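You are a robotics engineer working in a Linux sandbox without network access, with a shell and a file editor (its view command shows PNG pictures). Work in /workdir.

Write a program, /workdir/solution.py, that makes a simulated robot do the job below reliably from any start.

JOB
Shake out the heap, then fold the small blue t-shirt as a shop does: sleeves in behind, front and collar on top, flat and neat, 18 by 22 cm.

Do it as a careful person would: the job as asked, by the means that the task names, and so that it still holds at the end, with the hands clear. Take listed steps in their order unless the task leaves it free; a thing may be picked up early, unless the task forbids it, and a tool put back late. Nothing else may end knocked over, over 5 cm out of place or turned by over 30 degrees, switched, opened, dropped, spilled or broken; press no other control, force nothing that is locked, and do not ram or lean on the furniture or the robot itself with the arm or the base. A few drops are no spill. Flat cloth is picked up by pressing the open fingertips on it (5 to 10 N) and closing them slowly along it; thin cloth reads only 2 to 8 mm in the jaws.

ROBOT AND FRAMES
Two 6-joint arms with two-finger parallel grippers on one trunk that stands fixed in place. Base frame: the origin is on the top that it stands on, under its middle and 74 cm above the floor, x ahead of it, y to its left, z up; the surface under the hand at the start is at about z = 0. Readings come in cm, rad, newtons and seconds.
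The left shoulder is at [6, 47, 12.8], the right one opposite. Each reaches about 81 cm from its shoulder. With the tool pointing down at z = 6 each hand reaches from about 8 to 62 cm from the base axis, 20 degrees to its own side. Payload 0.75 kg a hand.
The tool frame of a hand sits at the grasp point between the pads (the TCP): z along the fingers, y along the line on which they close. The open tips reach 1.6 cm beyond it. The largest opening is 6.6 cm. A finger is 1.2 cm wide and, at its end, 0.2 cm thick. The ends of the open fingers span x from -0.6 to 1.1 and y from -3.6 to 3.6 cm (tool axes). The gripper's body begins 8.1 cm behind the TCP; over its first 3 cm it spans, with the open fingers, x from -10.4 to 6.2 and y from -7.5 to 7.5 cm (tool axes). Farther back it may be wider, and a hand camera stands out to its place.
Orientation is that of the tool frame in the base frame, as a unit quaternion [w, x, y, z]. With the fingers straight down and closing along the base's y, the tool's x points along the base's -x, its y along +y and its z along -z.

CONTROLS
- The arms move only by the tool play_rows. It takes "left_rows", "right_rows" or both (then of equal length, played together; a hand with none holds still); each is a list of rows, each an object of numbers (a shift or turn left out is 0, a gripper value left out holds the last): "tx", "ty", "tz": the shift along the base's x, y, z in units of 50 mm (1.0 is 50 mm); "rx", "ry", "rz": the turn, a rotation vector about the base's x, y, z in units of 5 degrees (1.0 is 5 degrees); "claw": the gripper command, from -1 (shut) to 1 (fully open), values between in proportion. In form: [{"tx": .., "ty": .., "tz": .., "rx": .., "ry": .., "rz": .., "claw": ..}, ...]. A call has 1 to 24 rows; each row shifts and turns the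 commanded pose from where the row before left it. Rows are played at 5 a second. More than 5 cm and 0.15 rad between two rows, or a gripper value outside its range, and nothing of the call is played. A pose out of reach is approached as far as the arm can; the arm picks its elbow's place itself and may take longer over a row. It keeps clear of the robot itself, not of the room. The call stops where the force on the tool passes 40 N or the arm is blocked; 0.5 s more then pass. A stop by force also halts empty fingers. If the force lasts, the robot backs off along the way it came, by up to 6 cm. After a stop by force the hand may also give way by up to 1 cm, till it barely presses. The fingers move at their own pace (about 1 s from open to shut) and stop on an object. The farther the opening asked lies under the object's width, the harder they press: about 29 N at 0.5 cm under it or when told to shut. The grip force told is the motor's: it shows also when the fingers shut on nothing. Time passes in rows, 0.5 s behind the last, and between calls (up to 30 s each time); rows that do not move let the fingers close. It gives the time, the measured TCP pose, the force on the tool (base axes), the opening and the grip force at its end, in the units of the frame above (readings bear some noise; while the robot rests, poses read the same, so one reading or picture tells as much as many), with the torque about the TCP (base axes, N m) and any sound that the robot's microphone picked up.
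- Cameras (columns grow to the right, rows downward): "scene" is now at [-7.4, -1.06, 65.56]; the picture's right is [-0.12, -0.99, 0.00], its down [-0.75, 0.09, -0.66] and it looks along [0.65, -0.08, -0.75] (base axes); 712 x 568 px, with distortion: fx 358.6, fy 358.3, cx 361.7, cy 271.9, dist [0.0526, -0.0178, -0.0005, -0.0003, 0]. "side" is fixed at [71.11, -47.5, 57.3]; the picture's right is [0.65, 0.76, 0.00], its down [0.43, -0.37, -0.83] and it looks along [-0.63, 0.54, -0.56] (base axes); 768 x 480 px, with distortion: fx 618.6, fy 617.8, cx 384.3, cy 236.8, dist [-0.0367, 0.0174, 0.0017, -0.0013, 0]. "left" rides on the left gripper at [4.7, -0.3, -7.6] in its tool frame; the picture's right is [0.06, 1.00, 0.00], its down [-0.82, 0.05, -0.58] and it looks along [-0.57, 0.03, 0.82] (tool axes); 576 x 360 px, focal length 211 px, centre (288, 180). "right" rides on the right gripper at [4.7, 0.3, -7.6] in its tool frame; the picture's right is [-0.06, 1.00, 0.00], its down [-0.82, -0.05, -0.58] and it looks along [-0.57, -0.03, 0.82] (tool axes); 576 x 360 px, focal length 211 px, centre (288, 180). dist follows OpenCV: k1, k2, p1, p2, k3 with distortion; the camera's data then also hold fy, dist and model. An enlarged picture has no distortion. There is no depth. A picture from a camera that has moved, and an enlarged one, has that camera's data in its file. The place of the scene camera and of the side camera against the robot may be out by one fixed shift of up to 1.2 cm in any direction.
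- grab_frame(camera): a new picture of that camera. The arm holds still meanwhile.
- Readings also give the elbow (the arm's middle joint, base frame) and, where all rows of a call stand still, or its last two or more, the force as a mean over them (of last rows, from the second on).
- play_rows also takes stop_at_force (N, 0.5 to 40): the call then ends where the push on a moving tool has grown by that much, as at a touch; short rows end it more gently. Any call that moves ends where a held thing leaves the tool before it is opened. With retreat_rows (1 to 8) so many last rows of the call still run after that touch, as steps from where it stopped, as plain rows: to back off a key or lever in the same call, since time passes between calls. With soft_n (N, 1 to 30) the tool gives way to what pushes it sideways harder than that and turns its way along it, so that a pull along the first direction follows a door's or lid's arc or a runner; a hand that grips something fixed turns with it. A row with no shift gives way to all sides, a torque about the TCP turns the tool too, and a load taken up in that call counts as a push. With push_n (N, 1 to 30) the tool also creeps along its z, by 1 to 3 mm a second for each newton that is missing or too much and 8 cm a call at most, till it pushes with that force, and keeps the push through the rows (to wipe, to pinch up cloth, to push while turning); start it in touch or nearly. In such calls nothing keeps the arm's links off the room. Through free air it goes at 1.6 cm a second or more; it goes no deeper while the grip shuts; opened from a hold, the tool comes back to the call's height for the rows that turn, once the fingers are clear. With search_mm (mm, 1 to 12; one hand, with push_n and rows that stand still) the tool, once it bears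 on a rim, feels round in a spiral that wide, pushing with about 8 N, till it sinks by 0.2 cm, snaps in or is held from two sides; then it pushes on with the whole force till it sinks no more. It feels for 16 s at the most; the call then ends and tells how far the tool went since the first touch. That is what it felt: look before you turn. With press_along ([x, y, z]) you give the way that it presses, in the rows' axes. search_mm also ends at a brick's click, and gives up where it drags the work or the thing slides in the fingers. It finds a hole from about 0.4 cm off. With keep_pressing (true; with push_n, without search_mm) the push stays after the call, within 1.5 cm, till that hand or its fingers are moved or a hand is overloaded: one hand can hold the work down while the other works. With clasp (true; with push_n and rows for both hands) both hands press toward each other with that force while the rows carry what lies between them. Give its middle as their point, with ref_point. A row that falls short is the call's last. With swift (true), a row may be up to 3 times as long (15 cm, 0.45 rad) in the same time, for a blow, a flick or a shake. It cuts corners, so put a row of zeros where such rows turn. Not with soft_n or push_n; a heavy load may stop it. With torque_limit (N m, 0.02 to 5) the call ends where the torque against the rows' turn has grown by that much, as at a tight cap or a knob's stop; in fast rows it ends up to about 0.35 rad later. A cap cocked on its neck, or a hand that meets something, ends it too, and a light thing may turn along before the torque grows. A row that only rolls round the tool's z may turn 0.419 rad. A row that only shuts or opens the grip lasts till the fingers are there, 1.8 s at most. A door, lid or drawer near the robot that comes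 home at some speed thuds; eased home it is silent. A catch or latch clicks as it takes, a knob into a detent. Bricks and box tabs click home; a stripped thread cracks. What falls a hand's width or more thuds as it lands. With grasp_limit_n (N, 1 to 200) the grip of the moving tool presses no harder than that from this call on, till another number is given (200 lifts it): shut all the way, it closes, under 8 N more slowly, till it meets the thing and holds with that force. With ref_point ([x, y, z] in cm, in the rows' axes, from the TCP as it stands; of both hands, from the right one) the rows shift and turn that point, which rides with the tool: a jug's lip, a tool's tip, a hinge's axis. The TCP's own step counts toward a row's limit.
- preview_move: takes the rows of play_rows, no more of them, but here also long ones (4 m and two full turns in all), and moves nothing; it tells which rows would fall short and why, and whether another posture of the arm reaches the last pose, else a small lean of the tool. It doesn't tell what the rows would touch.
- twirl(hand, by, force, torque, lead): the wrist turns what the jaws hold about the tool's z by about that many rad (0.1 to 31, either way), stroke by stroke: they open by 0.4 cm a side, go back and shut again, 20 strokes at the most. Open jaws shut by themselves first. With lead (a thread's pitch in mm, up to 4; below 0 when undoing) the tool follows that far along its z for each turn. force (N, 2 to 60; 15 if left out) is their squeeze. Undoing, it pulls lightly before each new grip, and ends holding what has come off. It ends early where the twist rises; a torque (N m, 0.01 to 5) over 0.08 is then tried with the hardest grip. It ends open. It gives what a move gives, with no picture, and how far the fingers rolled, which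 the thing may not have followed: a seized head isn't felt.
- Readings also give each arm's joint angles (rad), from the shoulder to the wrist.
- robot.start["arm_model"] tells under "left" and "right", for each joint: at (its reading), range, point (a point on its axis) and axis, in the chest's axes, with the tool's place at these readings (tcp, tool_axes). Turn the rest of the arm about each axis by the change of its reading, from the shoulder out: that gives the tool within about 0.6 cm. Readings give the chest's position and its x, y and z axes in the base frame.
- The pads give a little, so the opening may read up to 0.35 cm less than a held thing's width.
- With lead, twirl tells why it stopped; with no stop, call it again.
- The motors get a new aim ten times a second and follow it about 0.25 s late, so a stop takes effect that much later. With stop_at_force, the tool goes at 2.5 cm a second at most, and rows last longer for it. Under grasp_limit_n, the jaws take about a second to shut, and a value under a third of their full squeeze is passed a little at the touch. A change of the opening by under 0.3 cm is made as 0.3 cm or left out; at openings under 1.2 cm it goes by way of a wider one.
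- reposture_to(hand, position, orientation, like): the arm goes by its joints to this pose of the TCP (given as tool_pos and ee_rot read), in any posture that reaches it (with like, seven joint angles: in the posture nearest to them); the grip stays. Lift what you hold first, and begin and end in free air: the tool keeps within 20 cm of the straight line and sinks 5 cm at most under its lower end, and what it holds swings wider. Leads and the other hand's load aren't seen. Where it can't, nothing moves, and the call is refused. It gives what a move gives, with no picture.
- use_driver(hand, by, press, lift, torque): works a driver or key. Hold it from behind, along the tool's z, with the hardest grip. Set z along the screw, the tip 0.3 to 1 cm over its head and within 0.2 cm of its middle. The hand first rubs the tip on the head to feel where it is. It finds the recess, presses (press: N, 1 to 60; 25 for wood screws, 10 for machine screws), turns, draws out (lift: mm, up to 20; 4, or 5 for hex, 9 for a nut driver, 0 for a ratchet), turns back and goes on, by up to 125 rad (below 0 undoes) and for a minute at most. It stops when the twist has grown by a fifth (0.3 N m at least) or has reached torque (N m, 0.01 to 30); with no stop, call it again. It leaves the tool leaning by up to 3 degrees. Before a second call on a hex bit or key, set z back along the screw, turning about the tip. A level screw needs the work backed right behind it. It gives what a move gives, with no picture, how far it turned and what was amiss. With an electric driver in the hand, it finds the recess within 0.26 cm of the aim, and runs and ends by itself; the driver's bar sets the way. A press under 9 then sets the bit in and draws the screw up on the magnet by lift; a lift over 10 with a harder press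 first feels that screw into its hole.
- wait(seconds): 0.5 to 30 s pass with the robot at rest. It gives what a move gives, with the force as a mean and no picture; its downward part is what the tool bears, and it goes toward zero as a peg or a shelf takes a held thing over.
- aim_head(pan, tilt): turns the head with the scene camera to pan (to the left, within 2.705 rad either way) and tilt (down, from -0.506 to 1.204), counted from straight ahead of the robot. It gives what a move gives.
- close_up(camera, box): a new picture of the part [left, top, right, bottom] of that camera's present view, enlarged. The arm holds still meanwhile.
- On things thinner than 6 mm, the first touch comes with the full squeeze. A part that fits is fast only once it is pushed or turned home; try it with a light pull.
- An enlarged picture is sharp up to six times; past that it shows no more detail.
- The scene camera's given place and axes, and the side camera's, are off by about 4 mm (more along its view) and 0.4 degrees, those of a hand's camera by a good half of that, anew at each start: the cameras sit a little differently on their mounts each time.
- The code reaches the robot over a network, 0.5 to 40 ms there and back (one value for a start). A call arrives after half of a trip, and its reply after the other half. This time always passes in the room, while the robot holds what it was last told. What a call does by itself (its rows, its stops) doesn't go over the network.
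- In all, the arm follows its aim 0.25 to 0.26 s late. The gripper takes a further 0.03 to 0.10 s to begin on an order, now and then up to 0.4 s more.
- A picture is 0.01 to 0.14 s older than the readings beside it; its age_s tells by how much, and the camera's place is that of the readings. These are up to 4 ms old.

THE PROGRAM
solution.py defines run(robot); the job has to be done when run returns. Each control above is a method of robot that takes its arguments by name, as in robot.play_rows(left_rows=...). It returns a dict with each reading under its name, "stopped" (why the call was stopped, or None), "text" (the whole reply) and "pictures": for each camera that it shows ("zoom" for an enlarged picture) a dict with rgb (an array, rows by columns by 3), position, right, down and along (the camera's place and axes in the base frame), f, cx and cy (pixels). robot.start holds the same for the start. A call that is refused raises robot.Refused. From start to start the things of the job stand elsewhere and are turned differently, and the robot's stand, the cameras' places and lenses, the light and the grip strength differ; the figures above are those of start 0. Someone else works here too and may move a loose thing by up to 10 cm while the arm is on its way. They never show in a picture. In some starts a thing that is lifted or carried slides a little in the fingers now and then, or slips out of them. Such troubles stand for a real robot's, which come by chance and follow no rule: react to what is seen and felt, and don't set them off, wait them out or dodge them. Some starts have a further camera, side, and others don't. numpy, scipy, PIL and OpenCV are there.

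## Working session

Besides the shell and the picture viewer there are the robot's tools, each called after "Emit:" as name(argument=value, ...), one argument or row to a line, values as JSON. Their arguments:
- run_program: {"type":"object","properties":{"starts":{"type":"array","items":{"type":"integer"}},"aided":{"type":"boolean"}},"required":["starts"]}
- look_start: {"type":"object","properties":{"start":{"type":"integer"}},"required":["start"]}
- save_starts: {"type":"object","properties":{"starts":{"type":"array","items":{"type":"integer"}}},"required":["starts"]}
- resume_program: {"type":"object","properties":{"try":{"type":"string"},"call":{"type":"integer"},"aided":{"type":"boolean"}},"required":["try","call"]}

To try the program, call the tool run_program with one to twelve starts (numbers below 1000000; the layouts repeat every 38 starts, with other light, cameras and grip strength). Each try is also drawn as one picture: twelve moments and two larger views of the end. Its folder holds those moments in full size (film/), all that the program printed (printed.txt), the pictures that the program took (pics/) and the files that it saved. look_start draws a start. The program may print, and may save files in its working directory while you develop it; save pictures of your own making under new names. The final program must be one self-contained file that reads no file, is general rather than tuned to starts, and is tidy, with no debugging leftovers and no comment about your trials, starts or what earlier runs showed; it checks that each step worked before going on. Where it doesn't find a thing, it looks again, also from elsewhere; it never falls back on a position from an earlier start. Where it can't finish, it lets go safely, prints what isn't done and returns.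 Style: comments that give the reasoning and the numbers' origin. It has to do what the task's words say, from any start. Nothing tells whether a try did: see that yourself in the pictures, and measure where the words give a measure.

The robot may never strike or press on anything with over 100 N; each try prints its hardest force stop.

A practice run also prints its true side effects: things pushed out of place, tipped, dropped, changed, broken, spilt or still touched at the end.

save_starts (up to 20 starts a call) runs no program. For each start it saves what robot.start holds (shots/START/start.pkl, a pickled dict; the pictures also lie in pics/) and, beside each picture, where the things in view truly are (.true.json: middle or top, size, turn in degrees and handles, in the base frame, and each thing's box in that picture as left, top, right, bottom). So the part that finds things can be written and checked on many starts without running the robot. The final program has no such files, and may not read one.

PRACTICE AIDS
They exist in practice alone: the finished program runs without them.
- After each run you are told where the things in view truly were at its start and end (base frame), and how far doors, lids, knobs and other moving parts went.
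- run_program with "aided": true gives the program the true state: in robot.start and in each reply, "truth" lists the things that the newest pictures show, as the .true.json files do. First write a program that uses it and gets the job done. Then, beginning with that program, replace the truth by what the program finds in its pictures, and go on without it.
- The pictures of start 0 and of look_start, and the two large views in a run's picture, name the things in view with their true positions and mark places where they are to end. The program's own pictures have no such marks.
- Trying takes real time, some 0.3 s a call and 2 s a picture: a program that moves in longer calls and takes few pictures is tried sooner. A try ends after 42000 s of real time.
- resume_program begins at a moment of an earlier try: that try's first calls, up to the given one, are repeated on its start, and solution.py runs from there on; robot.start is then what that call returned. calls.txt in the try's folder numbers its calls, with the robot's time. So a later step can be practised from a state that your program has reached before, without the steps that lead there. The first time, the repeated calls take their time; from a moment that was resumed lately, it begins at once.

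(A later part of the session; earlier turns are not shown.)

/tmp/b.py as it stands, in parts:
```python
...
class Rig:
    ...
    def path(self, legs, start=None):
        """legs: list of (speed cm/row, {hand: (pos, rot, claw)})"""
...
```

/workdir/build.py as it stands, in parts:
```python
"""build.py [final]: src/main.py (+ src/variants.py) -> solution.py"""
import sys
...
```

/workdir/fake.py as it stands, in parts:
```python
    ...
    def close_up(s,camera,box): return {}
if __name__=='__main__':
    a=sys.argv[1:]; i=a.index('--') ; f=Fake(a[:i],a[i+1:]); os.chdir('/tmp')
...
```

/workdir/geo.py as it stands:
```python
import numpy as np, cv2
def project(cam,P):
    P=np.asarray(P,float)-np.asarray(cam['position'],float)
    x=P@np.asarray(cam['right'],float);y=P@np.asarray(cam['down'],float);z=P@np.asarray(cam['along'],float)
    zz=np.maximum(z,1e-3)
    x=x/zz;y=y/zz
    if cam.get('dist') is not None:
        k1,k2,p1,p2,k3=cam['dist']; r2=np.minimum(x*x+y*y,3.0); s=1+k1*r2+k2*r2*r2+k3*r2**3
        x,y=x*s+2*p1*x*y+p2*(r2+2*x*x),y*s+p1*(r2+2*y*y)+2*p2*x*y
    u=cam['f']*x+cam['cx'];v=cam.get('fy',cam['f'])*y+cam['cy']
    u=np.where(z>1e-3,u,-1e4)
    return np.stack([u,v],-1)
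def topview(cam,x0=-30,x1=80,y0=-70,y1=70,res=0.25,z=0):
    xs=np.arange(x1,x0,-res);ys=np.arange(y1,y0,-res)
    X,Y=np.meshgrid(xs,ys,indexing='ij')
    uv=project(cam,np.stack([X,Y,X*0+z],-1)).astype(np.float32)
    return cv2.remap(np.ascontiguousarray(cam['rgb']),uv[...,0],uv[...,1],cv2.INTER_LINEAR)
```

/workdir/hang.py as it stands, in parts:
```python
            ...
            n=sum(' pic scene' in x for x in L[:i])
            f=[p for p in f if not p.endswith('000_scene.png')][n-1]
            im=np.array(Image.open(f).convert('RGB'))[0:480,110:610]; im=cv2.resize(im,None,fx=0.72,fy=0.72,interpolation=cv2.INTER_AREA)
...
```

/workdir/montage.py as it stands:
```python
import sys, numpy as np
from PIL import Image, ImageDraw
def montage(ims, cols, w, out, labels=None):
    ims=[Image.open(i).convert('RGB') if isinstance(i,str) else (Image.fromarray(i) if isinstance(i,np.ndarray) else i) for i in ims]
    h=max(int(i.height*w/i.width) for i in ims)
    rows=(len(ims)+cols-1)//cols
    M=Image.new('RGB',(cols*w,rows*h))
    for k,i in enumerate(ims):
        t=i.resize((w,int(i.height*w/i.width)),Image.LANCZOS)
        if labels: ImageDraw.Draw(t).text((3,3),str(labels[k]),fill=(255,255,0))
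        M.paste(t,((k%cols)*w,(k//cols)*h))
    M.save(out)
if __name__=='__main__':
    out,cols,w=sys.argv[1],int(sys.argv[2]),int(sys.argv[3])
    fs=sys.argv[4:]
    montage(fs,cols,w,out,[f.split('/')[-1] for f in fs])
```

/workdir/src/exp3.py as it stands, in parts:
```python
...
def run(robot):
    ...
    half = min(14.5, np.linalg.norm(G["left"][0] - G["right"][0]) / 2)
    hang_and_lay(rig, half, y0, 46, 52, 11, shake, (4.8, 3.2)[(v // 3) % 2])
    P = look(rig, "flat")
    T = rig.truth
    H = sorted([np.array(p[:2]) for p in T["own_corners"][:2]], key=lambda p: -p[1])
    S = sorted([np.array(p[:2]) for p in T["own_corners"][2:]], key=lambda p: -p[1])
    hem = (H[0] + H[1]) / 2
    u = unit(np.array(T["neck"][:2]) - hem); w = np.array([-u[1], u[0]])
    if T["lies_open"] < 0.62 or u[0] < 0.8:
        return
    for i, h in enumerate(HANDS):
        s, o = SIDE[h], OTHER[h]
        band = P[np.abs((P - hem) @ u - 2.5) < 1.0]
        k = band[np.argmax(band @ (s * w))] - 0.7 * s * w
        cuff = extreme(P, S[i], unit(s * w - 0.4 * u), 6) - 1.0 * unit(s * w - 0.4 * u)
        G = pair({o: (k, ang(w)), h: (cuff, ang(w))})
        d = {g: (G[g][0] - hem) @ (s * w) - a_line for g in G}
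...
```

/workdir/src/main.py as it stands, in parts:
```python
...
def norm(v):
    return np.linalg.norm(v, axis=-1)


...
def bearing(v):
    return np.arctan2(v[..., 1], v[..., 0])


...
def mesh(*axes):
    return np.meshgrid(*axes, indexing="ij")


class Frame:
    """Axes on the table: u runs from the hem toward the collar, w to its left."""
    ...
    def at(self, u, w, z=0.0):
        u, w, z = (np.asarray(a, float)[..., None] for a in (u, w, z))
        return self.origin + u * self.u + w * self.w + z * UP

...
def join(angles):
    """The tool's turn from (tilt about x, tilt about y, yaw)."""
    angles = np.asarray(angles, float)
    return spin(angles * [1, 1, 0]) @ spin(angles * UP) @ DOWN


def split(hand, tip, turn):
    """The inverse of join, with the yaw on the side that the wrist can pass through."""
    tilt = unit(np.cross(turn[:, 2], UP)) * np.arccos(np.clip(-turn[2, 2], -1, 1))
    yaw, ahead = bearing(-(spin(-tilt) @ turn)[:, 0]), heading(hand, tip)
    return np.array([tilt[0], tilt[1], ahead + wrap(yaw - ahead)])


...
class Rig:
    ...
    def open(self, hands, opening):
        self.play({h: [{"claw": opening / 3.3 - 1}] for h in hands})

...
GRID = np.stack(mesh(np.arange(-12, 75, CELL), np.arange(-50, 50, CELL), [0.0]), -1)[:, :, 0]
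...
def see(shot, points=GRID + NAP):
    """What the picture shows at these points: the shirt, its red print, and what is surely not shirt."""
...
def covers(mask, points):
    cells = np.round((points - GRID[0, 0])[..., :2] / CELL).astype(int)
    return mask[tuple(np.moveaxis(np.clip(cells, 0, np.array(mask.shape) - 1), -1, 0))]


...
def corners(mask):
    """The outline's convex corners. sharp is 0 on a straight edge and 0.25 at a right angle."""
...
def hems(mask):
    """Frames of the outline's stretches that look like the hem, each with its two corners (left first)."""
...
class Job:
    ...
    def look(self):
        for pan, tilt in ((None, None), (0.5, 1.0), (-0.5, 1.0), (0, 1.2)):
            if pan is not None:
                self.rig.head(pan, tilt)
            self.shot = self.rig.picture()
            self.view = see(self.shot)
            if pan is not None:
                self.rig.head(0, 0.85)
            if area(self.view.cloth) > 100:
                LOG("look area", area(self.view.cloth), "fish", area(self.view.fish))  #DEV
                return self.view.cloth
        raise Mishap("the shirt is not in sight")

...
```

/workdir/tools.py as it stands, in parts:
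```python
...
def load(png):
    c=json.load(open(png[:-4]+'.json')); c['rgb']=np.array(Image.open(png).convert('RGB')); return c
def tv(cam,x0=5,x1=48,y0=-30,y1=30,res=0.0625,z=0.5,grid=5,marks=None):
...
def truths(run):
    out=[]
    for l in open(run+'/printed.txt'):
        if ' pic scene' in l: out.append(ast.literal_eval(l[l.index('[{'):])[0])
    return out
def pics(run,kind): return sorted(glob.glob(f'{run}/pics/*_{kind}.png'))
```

View /workdir/v/a.png

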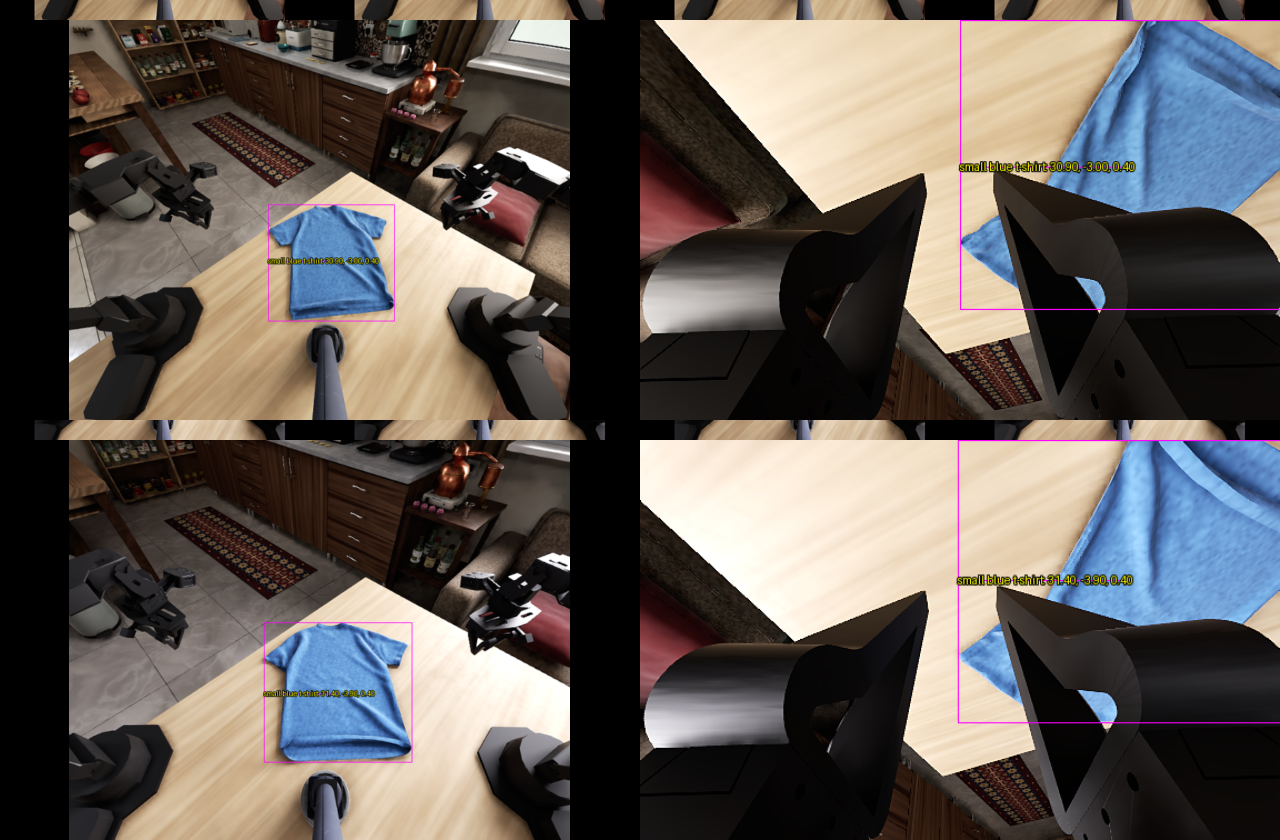

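```bash
cd /workdir && cat > pinchcheck.py <<'E'
"""for every realign: commanded point, shift, and nearest true landmark"""
import sys,re,ast,glob,numpy as np
for f in sorted(glob.glob(f'runs/{sys.argv[1]}_start*/log.txt')):
    tr=None
    for l in open(f):
        if ' pic scene' in l and '[{' in l: tr=ast.literal_eval(l[l.index('[{'):])[0]
        if l.startswith('realign'):
            p,s=[np.array(ast.literal_eval(t)) for t in re.findall(r'\[.*?\]',l)]
            m=dict(zip(['H1','H2','C1','C2'],tr['own_corners']))
            n=min(m,key=lambda k:np.linalg.norm(m[k]-p))
            if np.linalg.norm(m[n]-p)<4: print(f[5:-8],l.split()[1],'aim',p[:2],'shift',s[:2],n,m[n],'aim-true',(p-m[n])[:2].round(1))
E
python3 pinchcheck.py 009; python3 -c "
from tools import *
ims=[]
for s in (86,100):
  for h in ('left','right'):
    ims+= [np.array(Image.open(p).convert('RGB')) for p in pics(f'runs/009_start{s}',h)[-2:]]
Image.fromarray(np.vstack([np.hstack(ims[:4]),np.hstack(ims[4:])])).resize((1728,540)).save('v/a.png')"
```

```text
009_start100 left aim [42.63 10.71] shift [-1.8  0. ] H2 [41.9, 12.7, 0.2] aim-true [ 0.7 -2. ]
009_start100 right aim [ 45.58 -17.3 ] shift [-1.2 -0.2] H1 [45.1, -18.6, 0.2] aim-true [0.5 1.3]
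009_start76 left aim [ 9.94 14.49] shift [1.  0.8] H2 [8.9, 15.0, 1.0] aim-true [ 1.  -0.5]
009_start76 right aim [33.74  4.06] shift [ 0.6 -0.6] C1 [35.0, 3.4, 0.4] aim-true [-1.3  0.7]
009_start76 left aim [13.6  5.1] shift [0.8 1.4] C1 [12.0, 4.4, 0.1] aim-true [1.6 0.7]
009_start76 right aim [39.6  8.5] shift [ 0.8 -0.6] H2 [40.6, 8.1, 1.9] aim-true [-1.   0.4]
009_start77 left aim [25.93 -1.2 ] shift [-0.4  0.4] C1 [25.2, -0.5, 0.1] aim-true [ 0.7 -0.7]
009_start77 right aim [39.6  3.5] shift [0.4 1.2] C1 [38.7, 5.0, 1.4] aim-true [ 0.9 -1.5]
009_start83 right aim [30.41 -3.43] shift [ 0.6 -0.2] H2 [31.9, -3.3, 0.2] aim-true [-1.5 -0.1]
009_start83 left aim [41.2 -6.5] shift [0.8 0. ] H2 [42.3, -7.4, 0.7] aim-true [-1.1  0.9]
009_start85 left aim [33.75 -3.43] shift [0.2 0.6] H2 [35.1, -3.6, 1.1] aim-true [-1.4  0.2]
009_start85 right aim [  9.56 -13.51] shift [-0.4  0.8] H1 [9.9, -14.3, 0.2] aim-true [-0.3  0.8]
009_start86 left aim [40.57  9.15] shift [-1.   0.8] H2 [39.9, 10.8, 0.7] aim-true [ 0.7 -1.7]
009_start86 right aim [ 42.04 -18.45] shift [-0.8  0.4] H1 [42.1, -19.7, 0.2] aim-true [-0.1  1.2]
009_start93 right aim [39.1  -3.31] shift [-0.8  0.4] H2 [37.0, -4.2, 0.2] aim-true [2.1 0.9]
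009_start94 right aim [ 36.17 -15.71] shift [-0.2  0. ] C2 [37.9, -15.3, 0.3] aim-true [-1.7 -0.4]
009_start94 left aim [11.6  7.5] shift [0.4 1. ] C2 [10.6, 8.7, 1.3] aim-true [ 1.  -1.2]
```

View /workdir/v/a.png

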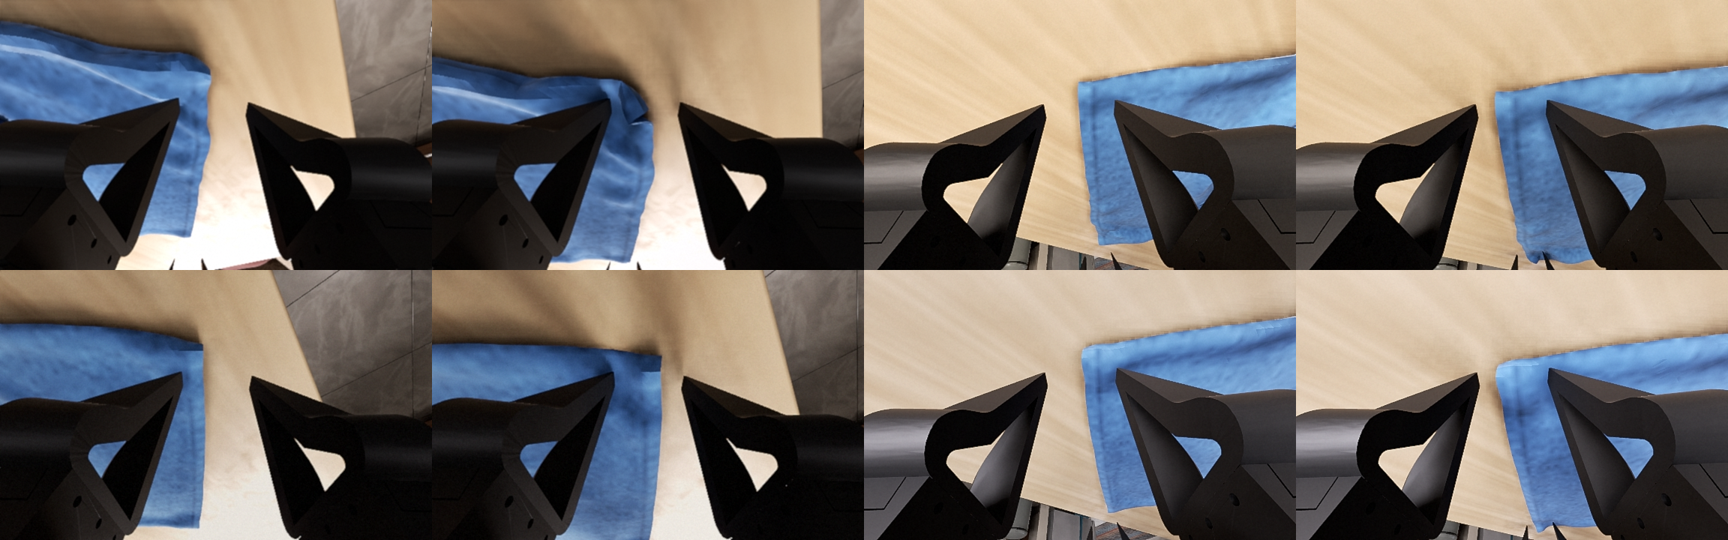

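```bash
cd /workdir && python3 - <<'E'
import re,glob
for f in sorted(glob.glob('runs/009_start*/log.txt')):
    L=open(f).read().split('\n'); lim=re.search(r"'limit': (\d)",L[0]).group(1); out=[]; t0=0
    for i,l in enumerate(L):
        m=re.search(r't=([\d.]+) rows=(\d+)',l)
        if m:
            t=float(m.group(1))
            if m.group(2)=='5' and 'pic' in L[i-1] and ('left' in L[i-1] or 'right' in L[i-1]) and 'scene' not in L[i-1]:
                out.append(f"{t-t0:.1f}s:"+','.join(f"{w}/{float(g):.0f}" for w,g in re.findall(r' w([\d.]+) g([\d.]+)',l)))
            t0=t
    print(f[14:-8],lim,' '.join(out))
E
cat > t_hem.py <<'E'
import sys,glob,re,ast,numpy as np,importlib.util,pickle,os
from tools import *
spec=importlib.util.spec_from_file_location('m','src/main.py'); m=importlib.util.module_from_spec(spec); spec.loader.exec_module(m)
def states(pre):
    for run in sorted(glob.glob(f'runs/{pre}_start*')):
        L=open(run+'/log.txt').read().split('\n'); f=[p for p in pics(run,'scene') if not p.endswith('000_scene.png')]; n=-1
        for i,l in enumerate(L):
            if ' pic scene' in l:
                n+=1
                if '[{' in l and L[i+1].startswith('look area'): yield f[n],ast.literal_eval(l[l.index('[{'):])[0]
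if __name__=='__main__':
  for p,tr in states(sys.argv[1]):
    v=m.see(load(p)); H=np.array(tr['own_corners'][:2])
    res=[]
    for fr,ends in m.hems(v.cloth):
        e=np.array(ends); d=min(np.linalg.norm((e-H)[:,:2],axis=1).max(),np.linalg.norm((e[::-1]-H)[:,:2],axis=1).max())
        res.append(('TRUE' if d<3.5 else 'false',round(d,1)))
    if res or np.linalg.norm(H[0]-H[1])>28: print(p[9:],'true span',np.linalg.norm(H[0]-H[1]).round(1),res)
E
python3 t_hem.py 009
```

```text
100 0 6.4s:0.4/8,0.78/20 3.1s:0.4/32,0.25/32 6.4s:0.43/8,0.37/32 3.8s:0.22/32,0.31/32
76 1 3.7s:0.87/23,0.49/24 3.4s:0.4/31,0.36/32 3.0s:0.42/28,0.17/33 3.6s:0.3/25,0.27/33
77 1 3.4s:0.53/30,0.37/33 3.8s:0.23/32,0.53/27 3.4s:0.3/30,0.0/3 6.3s:0.0/3 3.1s:0.16/33 3.4s:0.48/29,0.3/33
79 0 6.4s:0.52/32,0.67/17 3.5s:0.46/32,0.38/32 6.4s:0.23/5,0.62/18 3.2s:0.62/25,0.44/32 6.3s:0.47/4,0.32/26
80 1 2.9s:0.3/25,0.97/25 2.9s:0.31/25,0.72/22 4.7s:0.39/25,0.41/24 6.5s:0.0/2,0.6/2 4.2s:0.04/25 4.2s:0.09/25
83 0 2.8s:0.73/23,0.79/32 5.9s:0.42/33,0.23/33 2.2s:0.31/33,0.53/33
85 1 6.4s:0.42/26,0.29/6 6.4s:0.51/16,0.44/6 2.2s:0.26/25,0.4/24 6.4s:0.59/4,0.55/4 6.4s:0.33/11,0.88/25
86 0 3.3s:0.76/23,0.3/33 3.2s:0.51/22,0.39/33 6.4s:0.41/9,0.37/33 4.1s:0.23/33,0.28/33
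88 0 3.9s:0.31/33,0.4/33 6.4s:0.53/6,1.02/31 3.0s:0.47/32,0.37/33 6.5s:0.25/32,0.47/8
93 0 4.4s:0.36/25,0.42/25 2.3s:0.29/24,0.47/25 4.1s:0.43/15,0.42/25 2.2s:0.43/24,0.23/25 2.2s:0.22/25,0.42/25
94 1 4.0s:0.18/33,0.59/23 3.3s:0.33/33,0.48/33 3.4s:0.41/33,0.33/33 3.0s:0.37/26,0.37/30 3.0s:0.3/33,0.22/33
97 1 3.2s:0.53/25,0.3/26 3.2s:0.51/28,0.7/25 3.1s:0.46/29,0.33/29 3.2s:0.29/29,0.36/28 3.4s:0.48/29,0.34/29
start100/pics/068_scene.png true span 31.0 []
start100/pics/097_scene.png true span 31.5 [('TRUE', np.float64(1.7))]
start76/pics/055_scene.png true span 18.4 [('false', np.float64(13.9))]
start77/pics/057_scene.png true span 18.8 [('false', np.float64(24.2))]
start83/pics/039_scene.png true span 7.8 [('false', np.float64(28.4))]
start83/pics/072_scene.png true span 24.9 [('false', np.float64(29.3))]
start85/pics/054_scene.png true span 27.4 [('TRUE', np.float64(1.2)), ('false', np.float64(27.4))]
start85/pics/102_scene.png true span 29.9 []
start86/pics/092_scene.png true span 30.6 [('TRUE', np.float64(1.6))]
start88/pics/055_scene.png true span 13.9 [('false', np.float64(24.8))]
start93/pics/030_scene.png true span 16.8 [('false', np.float64(27.2))]
start93/pics/090_scene.png true span 14.3 [('false', np.float64(34.3))]
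start94/pics/085_scene.png true span 27.4 [('false', np.float64(25.6))]
start94/pics/107_scene.png true span 29.0 [('false', np.float64(9.5))]
```

```bash
cd /workdir && cat > t_hem2.py <<'E'
from t_hem import *
def allstates():
    yield from states('009')
    for run in sorted(glob.glob('runs/00[67]_start*')):
        try: T=truths(run)
        except Exception as e: continue
        f=[p for p in pics(run,'scene') if not p.endswith('000_scene.png')]
        if len(T)!=len(f): continue
        for p,t in zip(f,T):
            if t['top_z']<6 and t['lies_open']>0.3: yield p,t
if not os.path.exists('v/states.pkl'):
    S=[(p,t,np.packbits(m.see(load(p)).cloth)) for p,t in allstates()]; pickle.dump(S,open('v/states.pkl','wb'))
S=pickle.load(open('v/states.pkl','rb')); print(len(S))
rows=[]
for p,tr,bits in S:
    mask=np.unpackbits(bits)[:m.GRID[...,0].size].reshape(m.GRID.shape[:2]).astype(bool); H=np.array(tr['own_corners'][:2])
    cs=[c for c in m.corners(mask) if c.sharp>0.12]
    for a in cs:
        for b in cs:
            half=m.norm(a.point-b.point)/2
            if not 26<2*half<35: continue
            fr=m.Frame((a.point+b.point)/2,m.bearing(a.point-b.point)-np.pi/2)
            share=lambda us,ws: m.covers(mask,fr.at(*m.mesh(np.arange(*us,0.4),np.arange(*ws,0.4)))).mean()
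            ins=[share((1,3),(2-half,half-2)),share((2,10),(half-3,half-1)),share((2,10),(1-half,3-half))]
            out=[share((-3,-1),(-half,half)),share((0,10),(half+1.2,half+3)),share((0,10),(-half-3,-half-1.2))]
            e=np.array([a.point,b.point]); d=min(np.linalg.norm((e-H)[:,:2],axis=1).max(),np.linalg.norm((e[::-1]-H)[:,:2],axis=1).max())
            err=sum(out)+3-sum(ins)
            if err<0.9: rows.append((round(err,2),'TRUE ' if d<3.5 else 'false',round(2*half,1),round(a.sharp,2),round(b.sharp,2),round(tr['lies_open'],2),p[5:].replace('/pics','')))
for r in sorted(rows): print(*r)
E
python3 t_hem2.py
```

```text
108
0.0 TRUE  30.0 0.19 0.22 0.69 009_start86/092_scene.png
0.0 TRUE  30.6 0.22 0.2 0.72 009_start100/097_scene.png
0.0 TRUE  30.9 0.17 0.17 0.72 007_start10/020_scene.png
0.0 TRUE  31.1 0.23 0.2 0.72 007_start33/020_scene.png
0.0 TRUE  31.2 0.17 0.2 0.89 007_start10/035_scene.png
0.0 TRUE  31.4 0.22 0.24 0.73 007_start26/020_scene.png
0.0 TRUE  31.5 0.21 0.2 0.73 007_start36/020_scene.png
0.01 TRUE  30.9 0.17 0.16 0.73 007_start26/025_scene.png
0.01 TRUE  31.5 0.16 0.2 0.92 007_start26/034_scene.png
0.02 false 30.2 0.21 0.2 0.92 007_start0/039_scene.png
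0.03 false 30.6 0.2 0.21 0.89 007_start10/040_scene.png
0.04 TRUE  30.9 0.28 0.24 0.72 007_start1/024_scene.png
0.06 TRUE  30.5 0.23 0.22 0.72 007_start1/019_scene.png
0.06 false 30.6 0.2 0.2 0.85 007_start33/042_scene.png
0.07 false 26.5 0.2 0.18 0.62 007_start33/056_scene.png
0.08 false 31.0 0.23 0.19 0.92 007_start26/039_scene.png
0.09 TRUE  29.1 0.19 0.15 0.92 007_start0/034_scene.png
0.09 TRUE  30.6 0.23 0.2 0.72 007_start1/029_scene.png
0.09 TRUE  30.6 0.23 0.2 0.72 007_start1/031_scene.png
0.09 TRUE  30.6 0.23 0.2 0.72 007_start1/035_scene.png
0.1 TRUE  31.2 0.26 0.33 0.72 007_start33/025_scene.png
0.16 false 31.8 0.2 0.19 0.6 007_start10/054_scene.png
0.19 TRUE  29.3 0.27 0.18 0.66 007_start0/025_scene.png
0.2 TRUE  32.2 0.16 0.24 0.85 007_start33/037_scene.png
0.22 TRUE  29.7 0.24 0.19 0.65 007_start0/020_scene.png
0.27 false 28.4 0.19 0.22 0.51 009_start76/055_scene.png
0.29 TRUE  30.4 0.2 0.17 0.73 007_start36/025_scene.png
0.29 false 29.4 0.15 0.24 0.65 007_start0/020_scene.png
0.35 false 29.1 0.2 0.2 0.48 009_start83/072_scene.png
0.42 TRUE  32.0 0.28 0.13 0.72 007_start10/025_scene.png
0.43 false 29.2 0.17 0.28 0.72 007_start1/024_scene.png
0.43 false 34.1 0.14 0.17 0.7 009_start93/090_scene.png
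0.45 false 28.8 0.17 0.23 0.72 007_start1/019_scene.png
0.45 false 28.8 0.17 0.23 0.72 007_start1/029_scene.png
0.45 false 28.8 0.17 0.23 0.72 007_start1/031_scene.png
0.46 false 28.8 0.17 0.23 0.72 007_start1/035_scene.png
0.48 false 29.5 0.18 0.23 0.36 009_start93/030_scene.png
0.48 false 31.0 0.21 0.17 0.44 009_start77/031_scene.png
0.5 false 27.1 0.21 0.19 0.58 007_start26/046_scene.png
0.52 false 34.6 0.21 0.18 0.58 009_start93/065_scene.png
0.53 false 26.1 0.23 0.24 0.6 009_start94/085_scene.png
0.53 false 34.0 0.13 0.19 0.56 007_start24/037_scene.png
0.54 TRUE  28.6 0.28 0.19 0.46 009_start85/054_scene.png
0.55 TRUE  29.4 0.28 0.14 0.72 007_start10/025_scene.png
0.55 false 28.1 0.19 0.2 0.49 009_start77/092_scene.png
0.56 false 29.5 0.21 0.19 0.61 007_start33/051_scene.png
0.58 false 28.6 0.16 0.27 0.66 007_start0/025_scene.png
0.59 false 30.0 0.16 0.13 0.66 007_start0/025_scene.png
0.6 TRUE  26.4 0.25 0.2 0.48 009_start83/072_scene.png
0.61 false 32.2 0.16 0.19 0.55 007_start24/027_scene.png
0.63 false 32.9 0.16 0.16 0.92 007_start26/039_scene.png
0.64 false 33.8 0.19 0.2 0.37 009_start80/059_scene.png
0.65 false 30.2 0.17 0.13 0.72 007_start1/024_scene.png
0.65 false 30.6 0.16 0.22 0.55 007_start24/027_scene.png
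0.66 false 28.3 0.22 0.24 0.61 007_start33/049_scene.png
0.67 false 26.2 0.26 0.21 0.72 007_start33/025_scene.png
0.68 false 26.3 0.19 0.19 0.92 007_start26/039_scene.png
0.68 false 32.2 0.21 0.19 0.31 009_start88/055_scene.png
0.7 false 27.4 0.19 0.18 0.46 009_start85/054_scene.png
0.71 false 29.3 0.25 0.2 0.62 007_start33/056_scene.png
0.73 false 34.1 0.15 0.25 0.48 009_start83/072_scene.png
0.74 false 27.5 0.18 0.17 0.73 007_start36/025_scene.png
0.75 false 34.6 0.16 0.12 0.38 009_start79/106_scene.png
0.76 false 26.9 0.18 0.13 0.31 009_start88/055_scene.png
0.76 false 30.8 0.16 0.14 0.55 007_start24/020_scene.png
0.77 false 26.8 0.19 0.2 0.58 007_start10/047_scene.png
0.78 false 26.2 0.22 0.25 0.64 009_start94/107_scene.png
0.78 false 34.2 0.2 0.15 0.48 009_start83/072_scene.png
0.79 false 27.6 0.21 0.13 0.44 009_start77/031_scene.png
0.79 false 31.2 0.21 0.22 0.64 009_start94/107_scene.png
0.79 false 32.2 0.21 0.13 0.55 007_start25/038_scene.png
0.8 false 27.5 0.14 0.18 0.49 009_start77/092_scene.png
0.8 false 28.8 0.2 0.28 0.72 007_start10/025_scene.png
0.81 false 28.7 0.19 0.2 0.56 007_start24/037_scene.png
0.81 false 30.4 0.19 0.23 0.6 009_start94/085_scene.png
0.84 false 27.3 0.18 0.26 0.62 009_start97/083_scene.png
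0.84 false 27.3 0.26 0.14 0.58 007_start10/047_scene.png
0.85 false 26.6 0.12 0.17 0.84 007_start0/045_scene.png
0.85 false 29.1 0.2 0.13 0.44 009_start77/031_scene.png
0.86 false 26.2 0.13 0.24 0.72 007_start1/024_scene.png
0.88 false 27.7 0.19 0.18 0.85 007_start0/052_scene.png
0.89 false 28.6 0.21 0.28 0.61 009_start76/082_scene.png
0.89 false 32.6 0.25 0.2 0.64 009_start94/107_scene.png
```

```bash
cd /workdir && python3 - <<'E'
from tools import *
rows=[]
for s in (26,33,10):
    z=pics(f'runs/007_start{s}','zoom'); print([p[-12:-9] for p in z])
    ims=[tv(load(p),3,57,-30,24,0.135,0.5,10) for p in z[-4:]]
    rows.append(np.hstack(ims+[ims[0]*0]*(4-len(ims))))
Image.fromarray(np.vstack(rows)).save('v/a.png')
E
```

```text
['004', '021', '035', '049', '063', '077']
['004', '021', '038', '052', '066', '086']
['004', '021', '036', '050', '063', '077']
```

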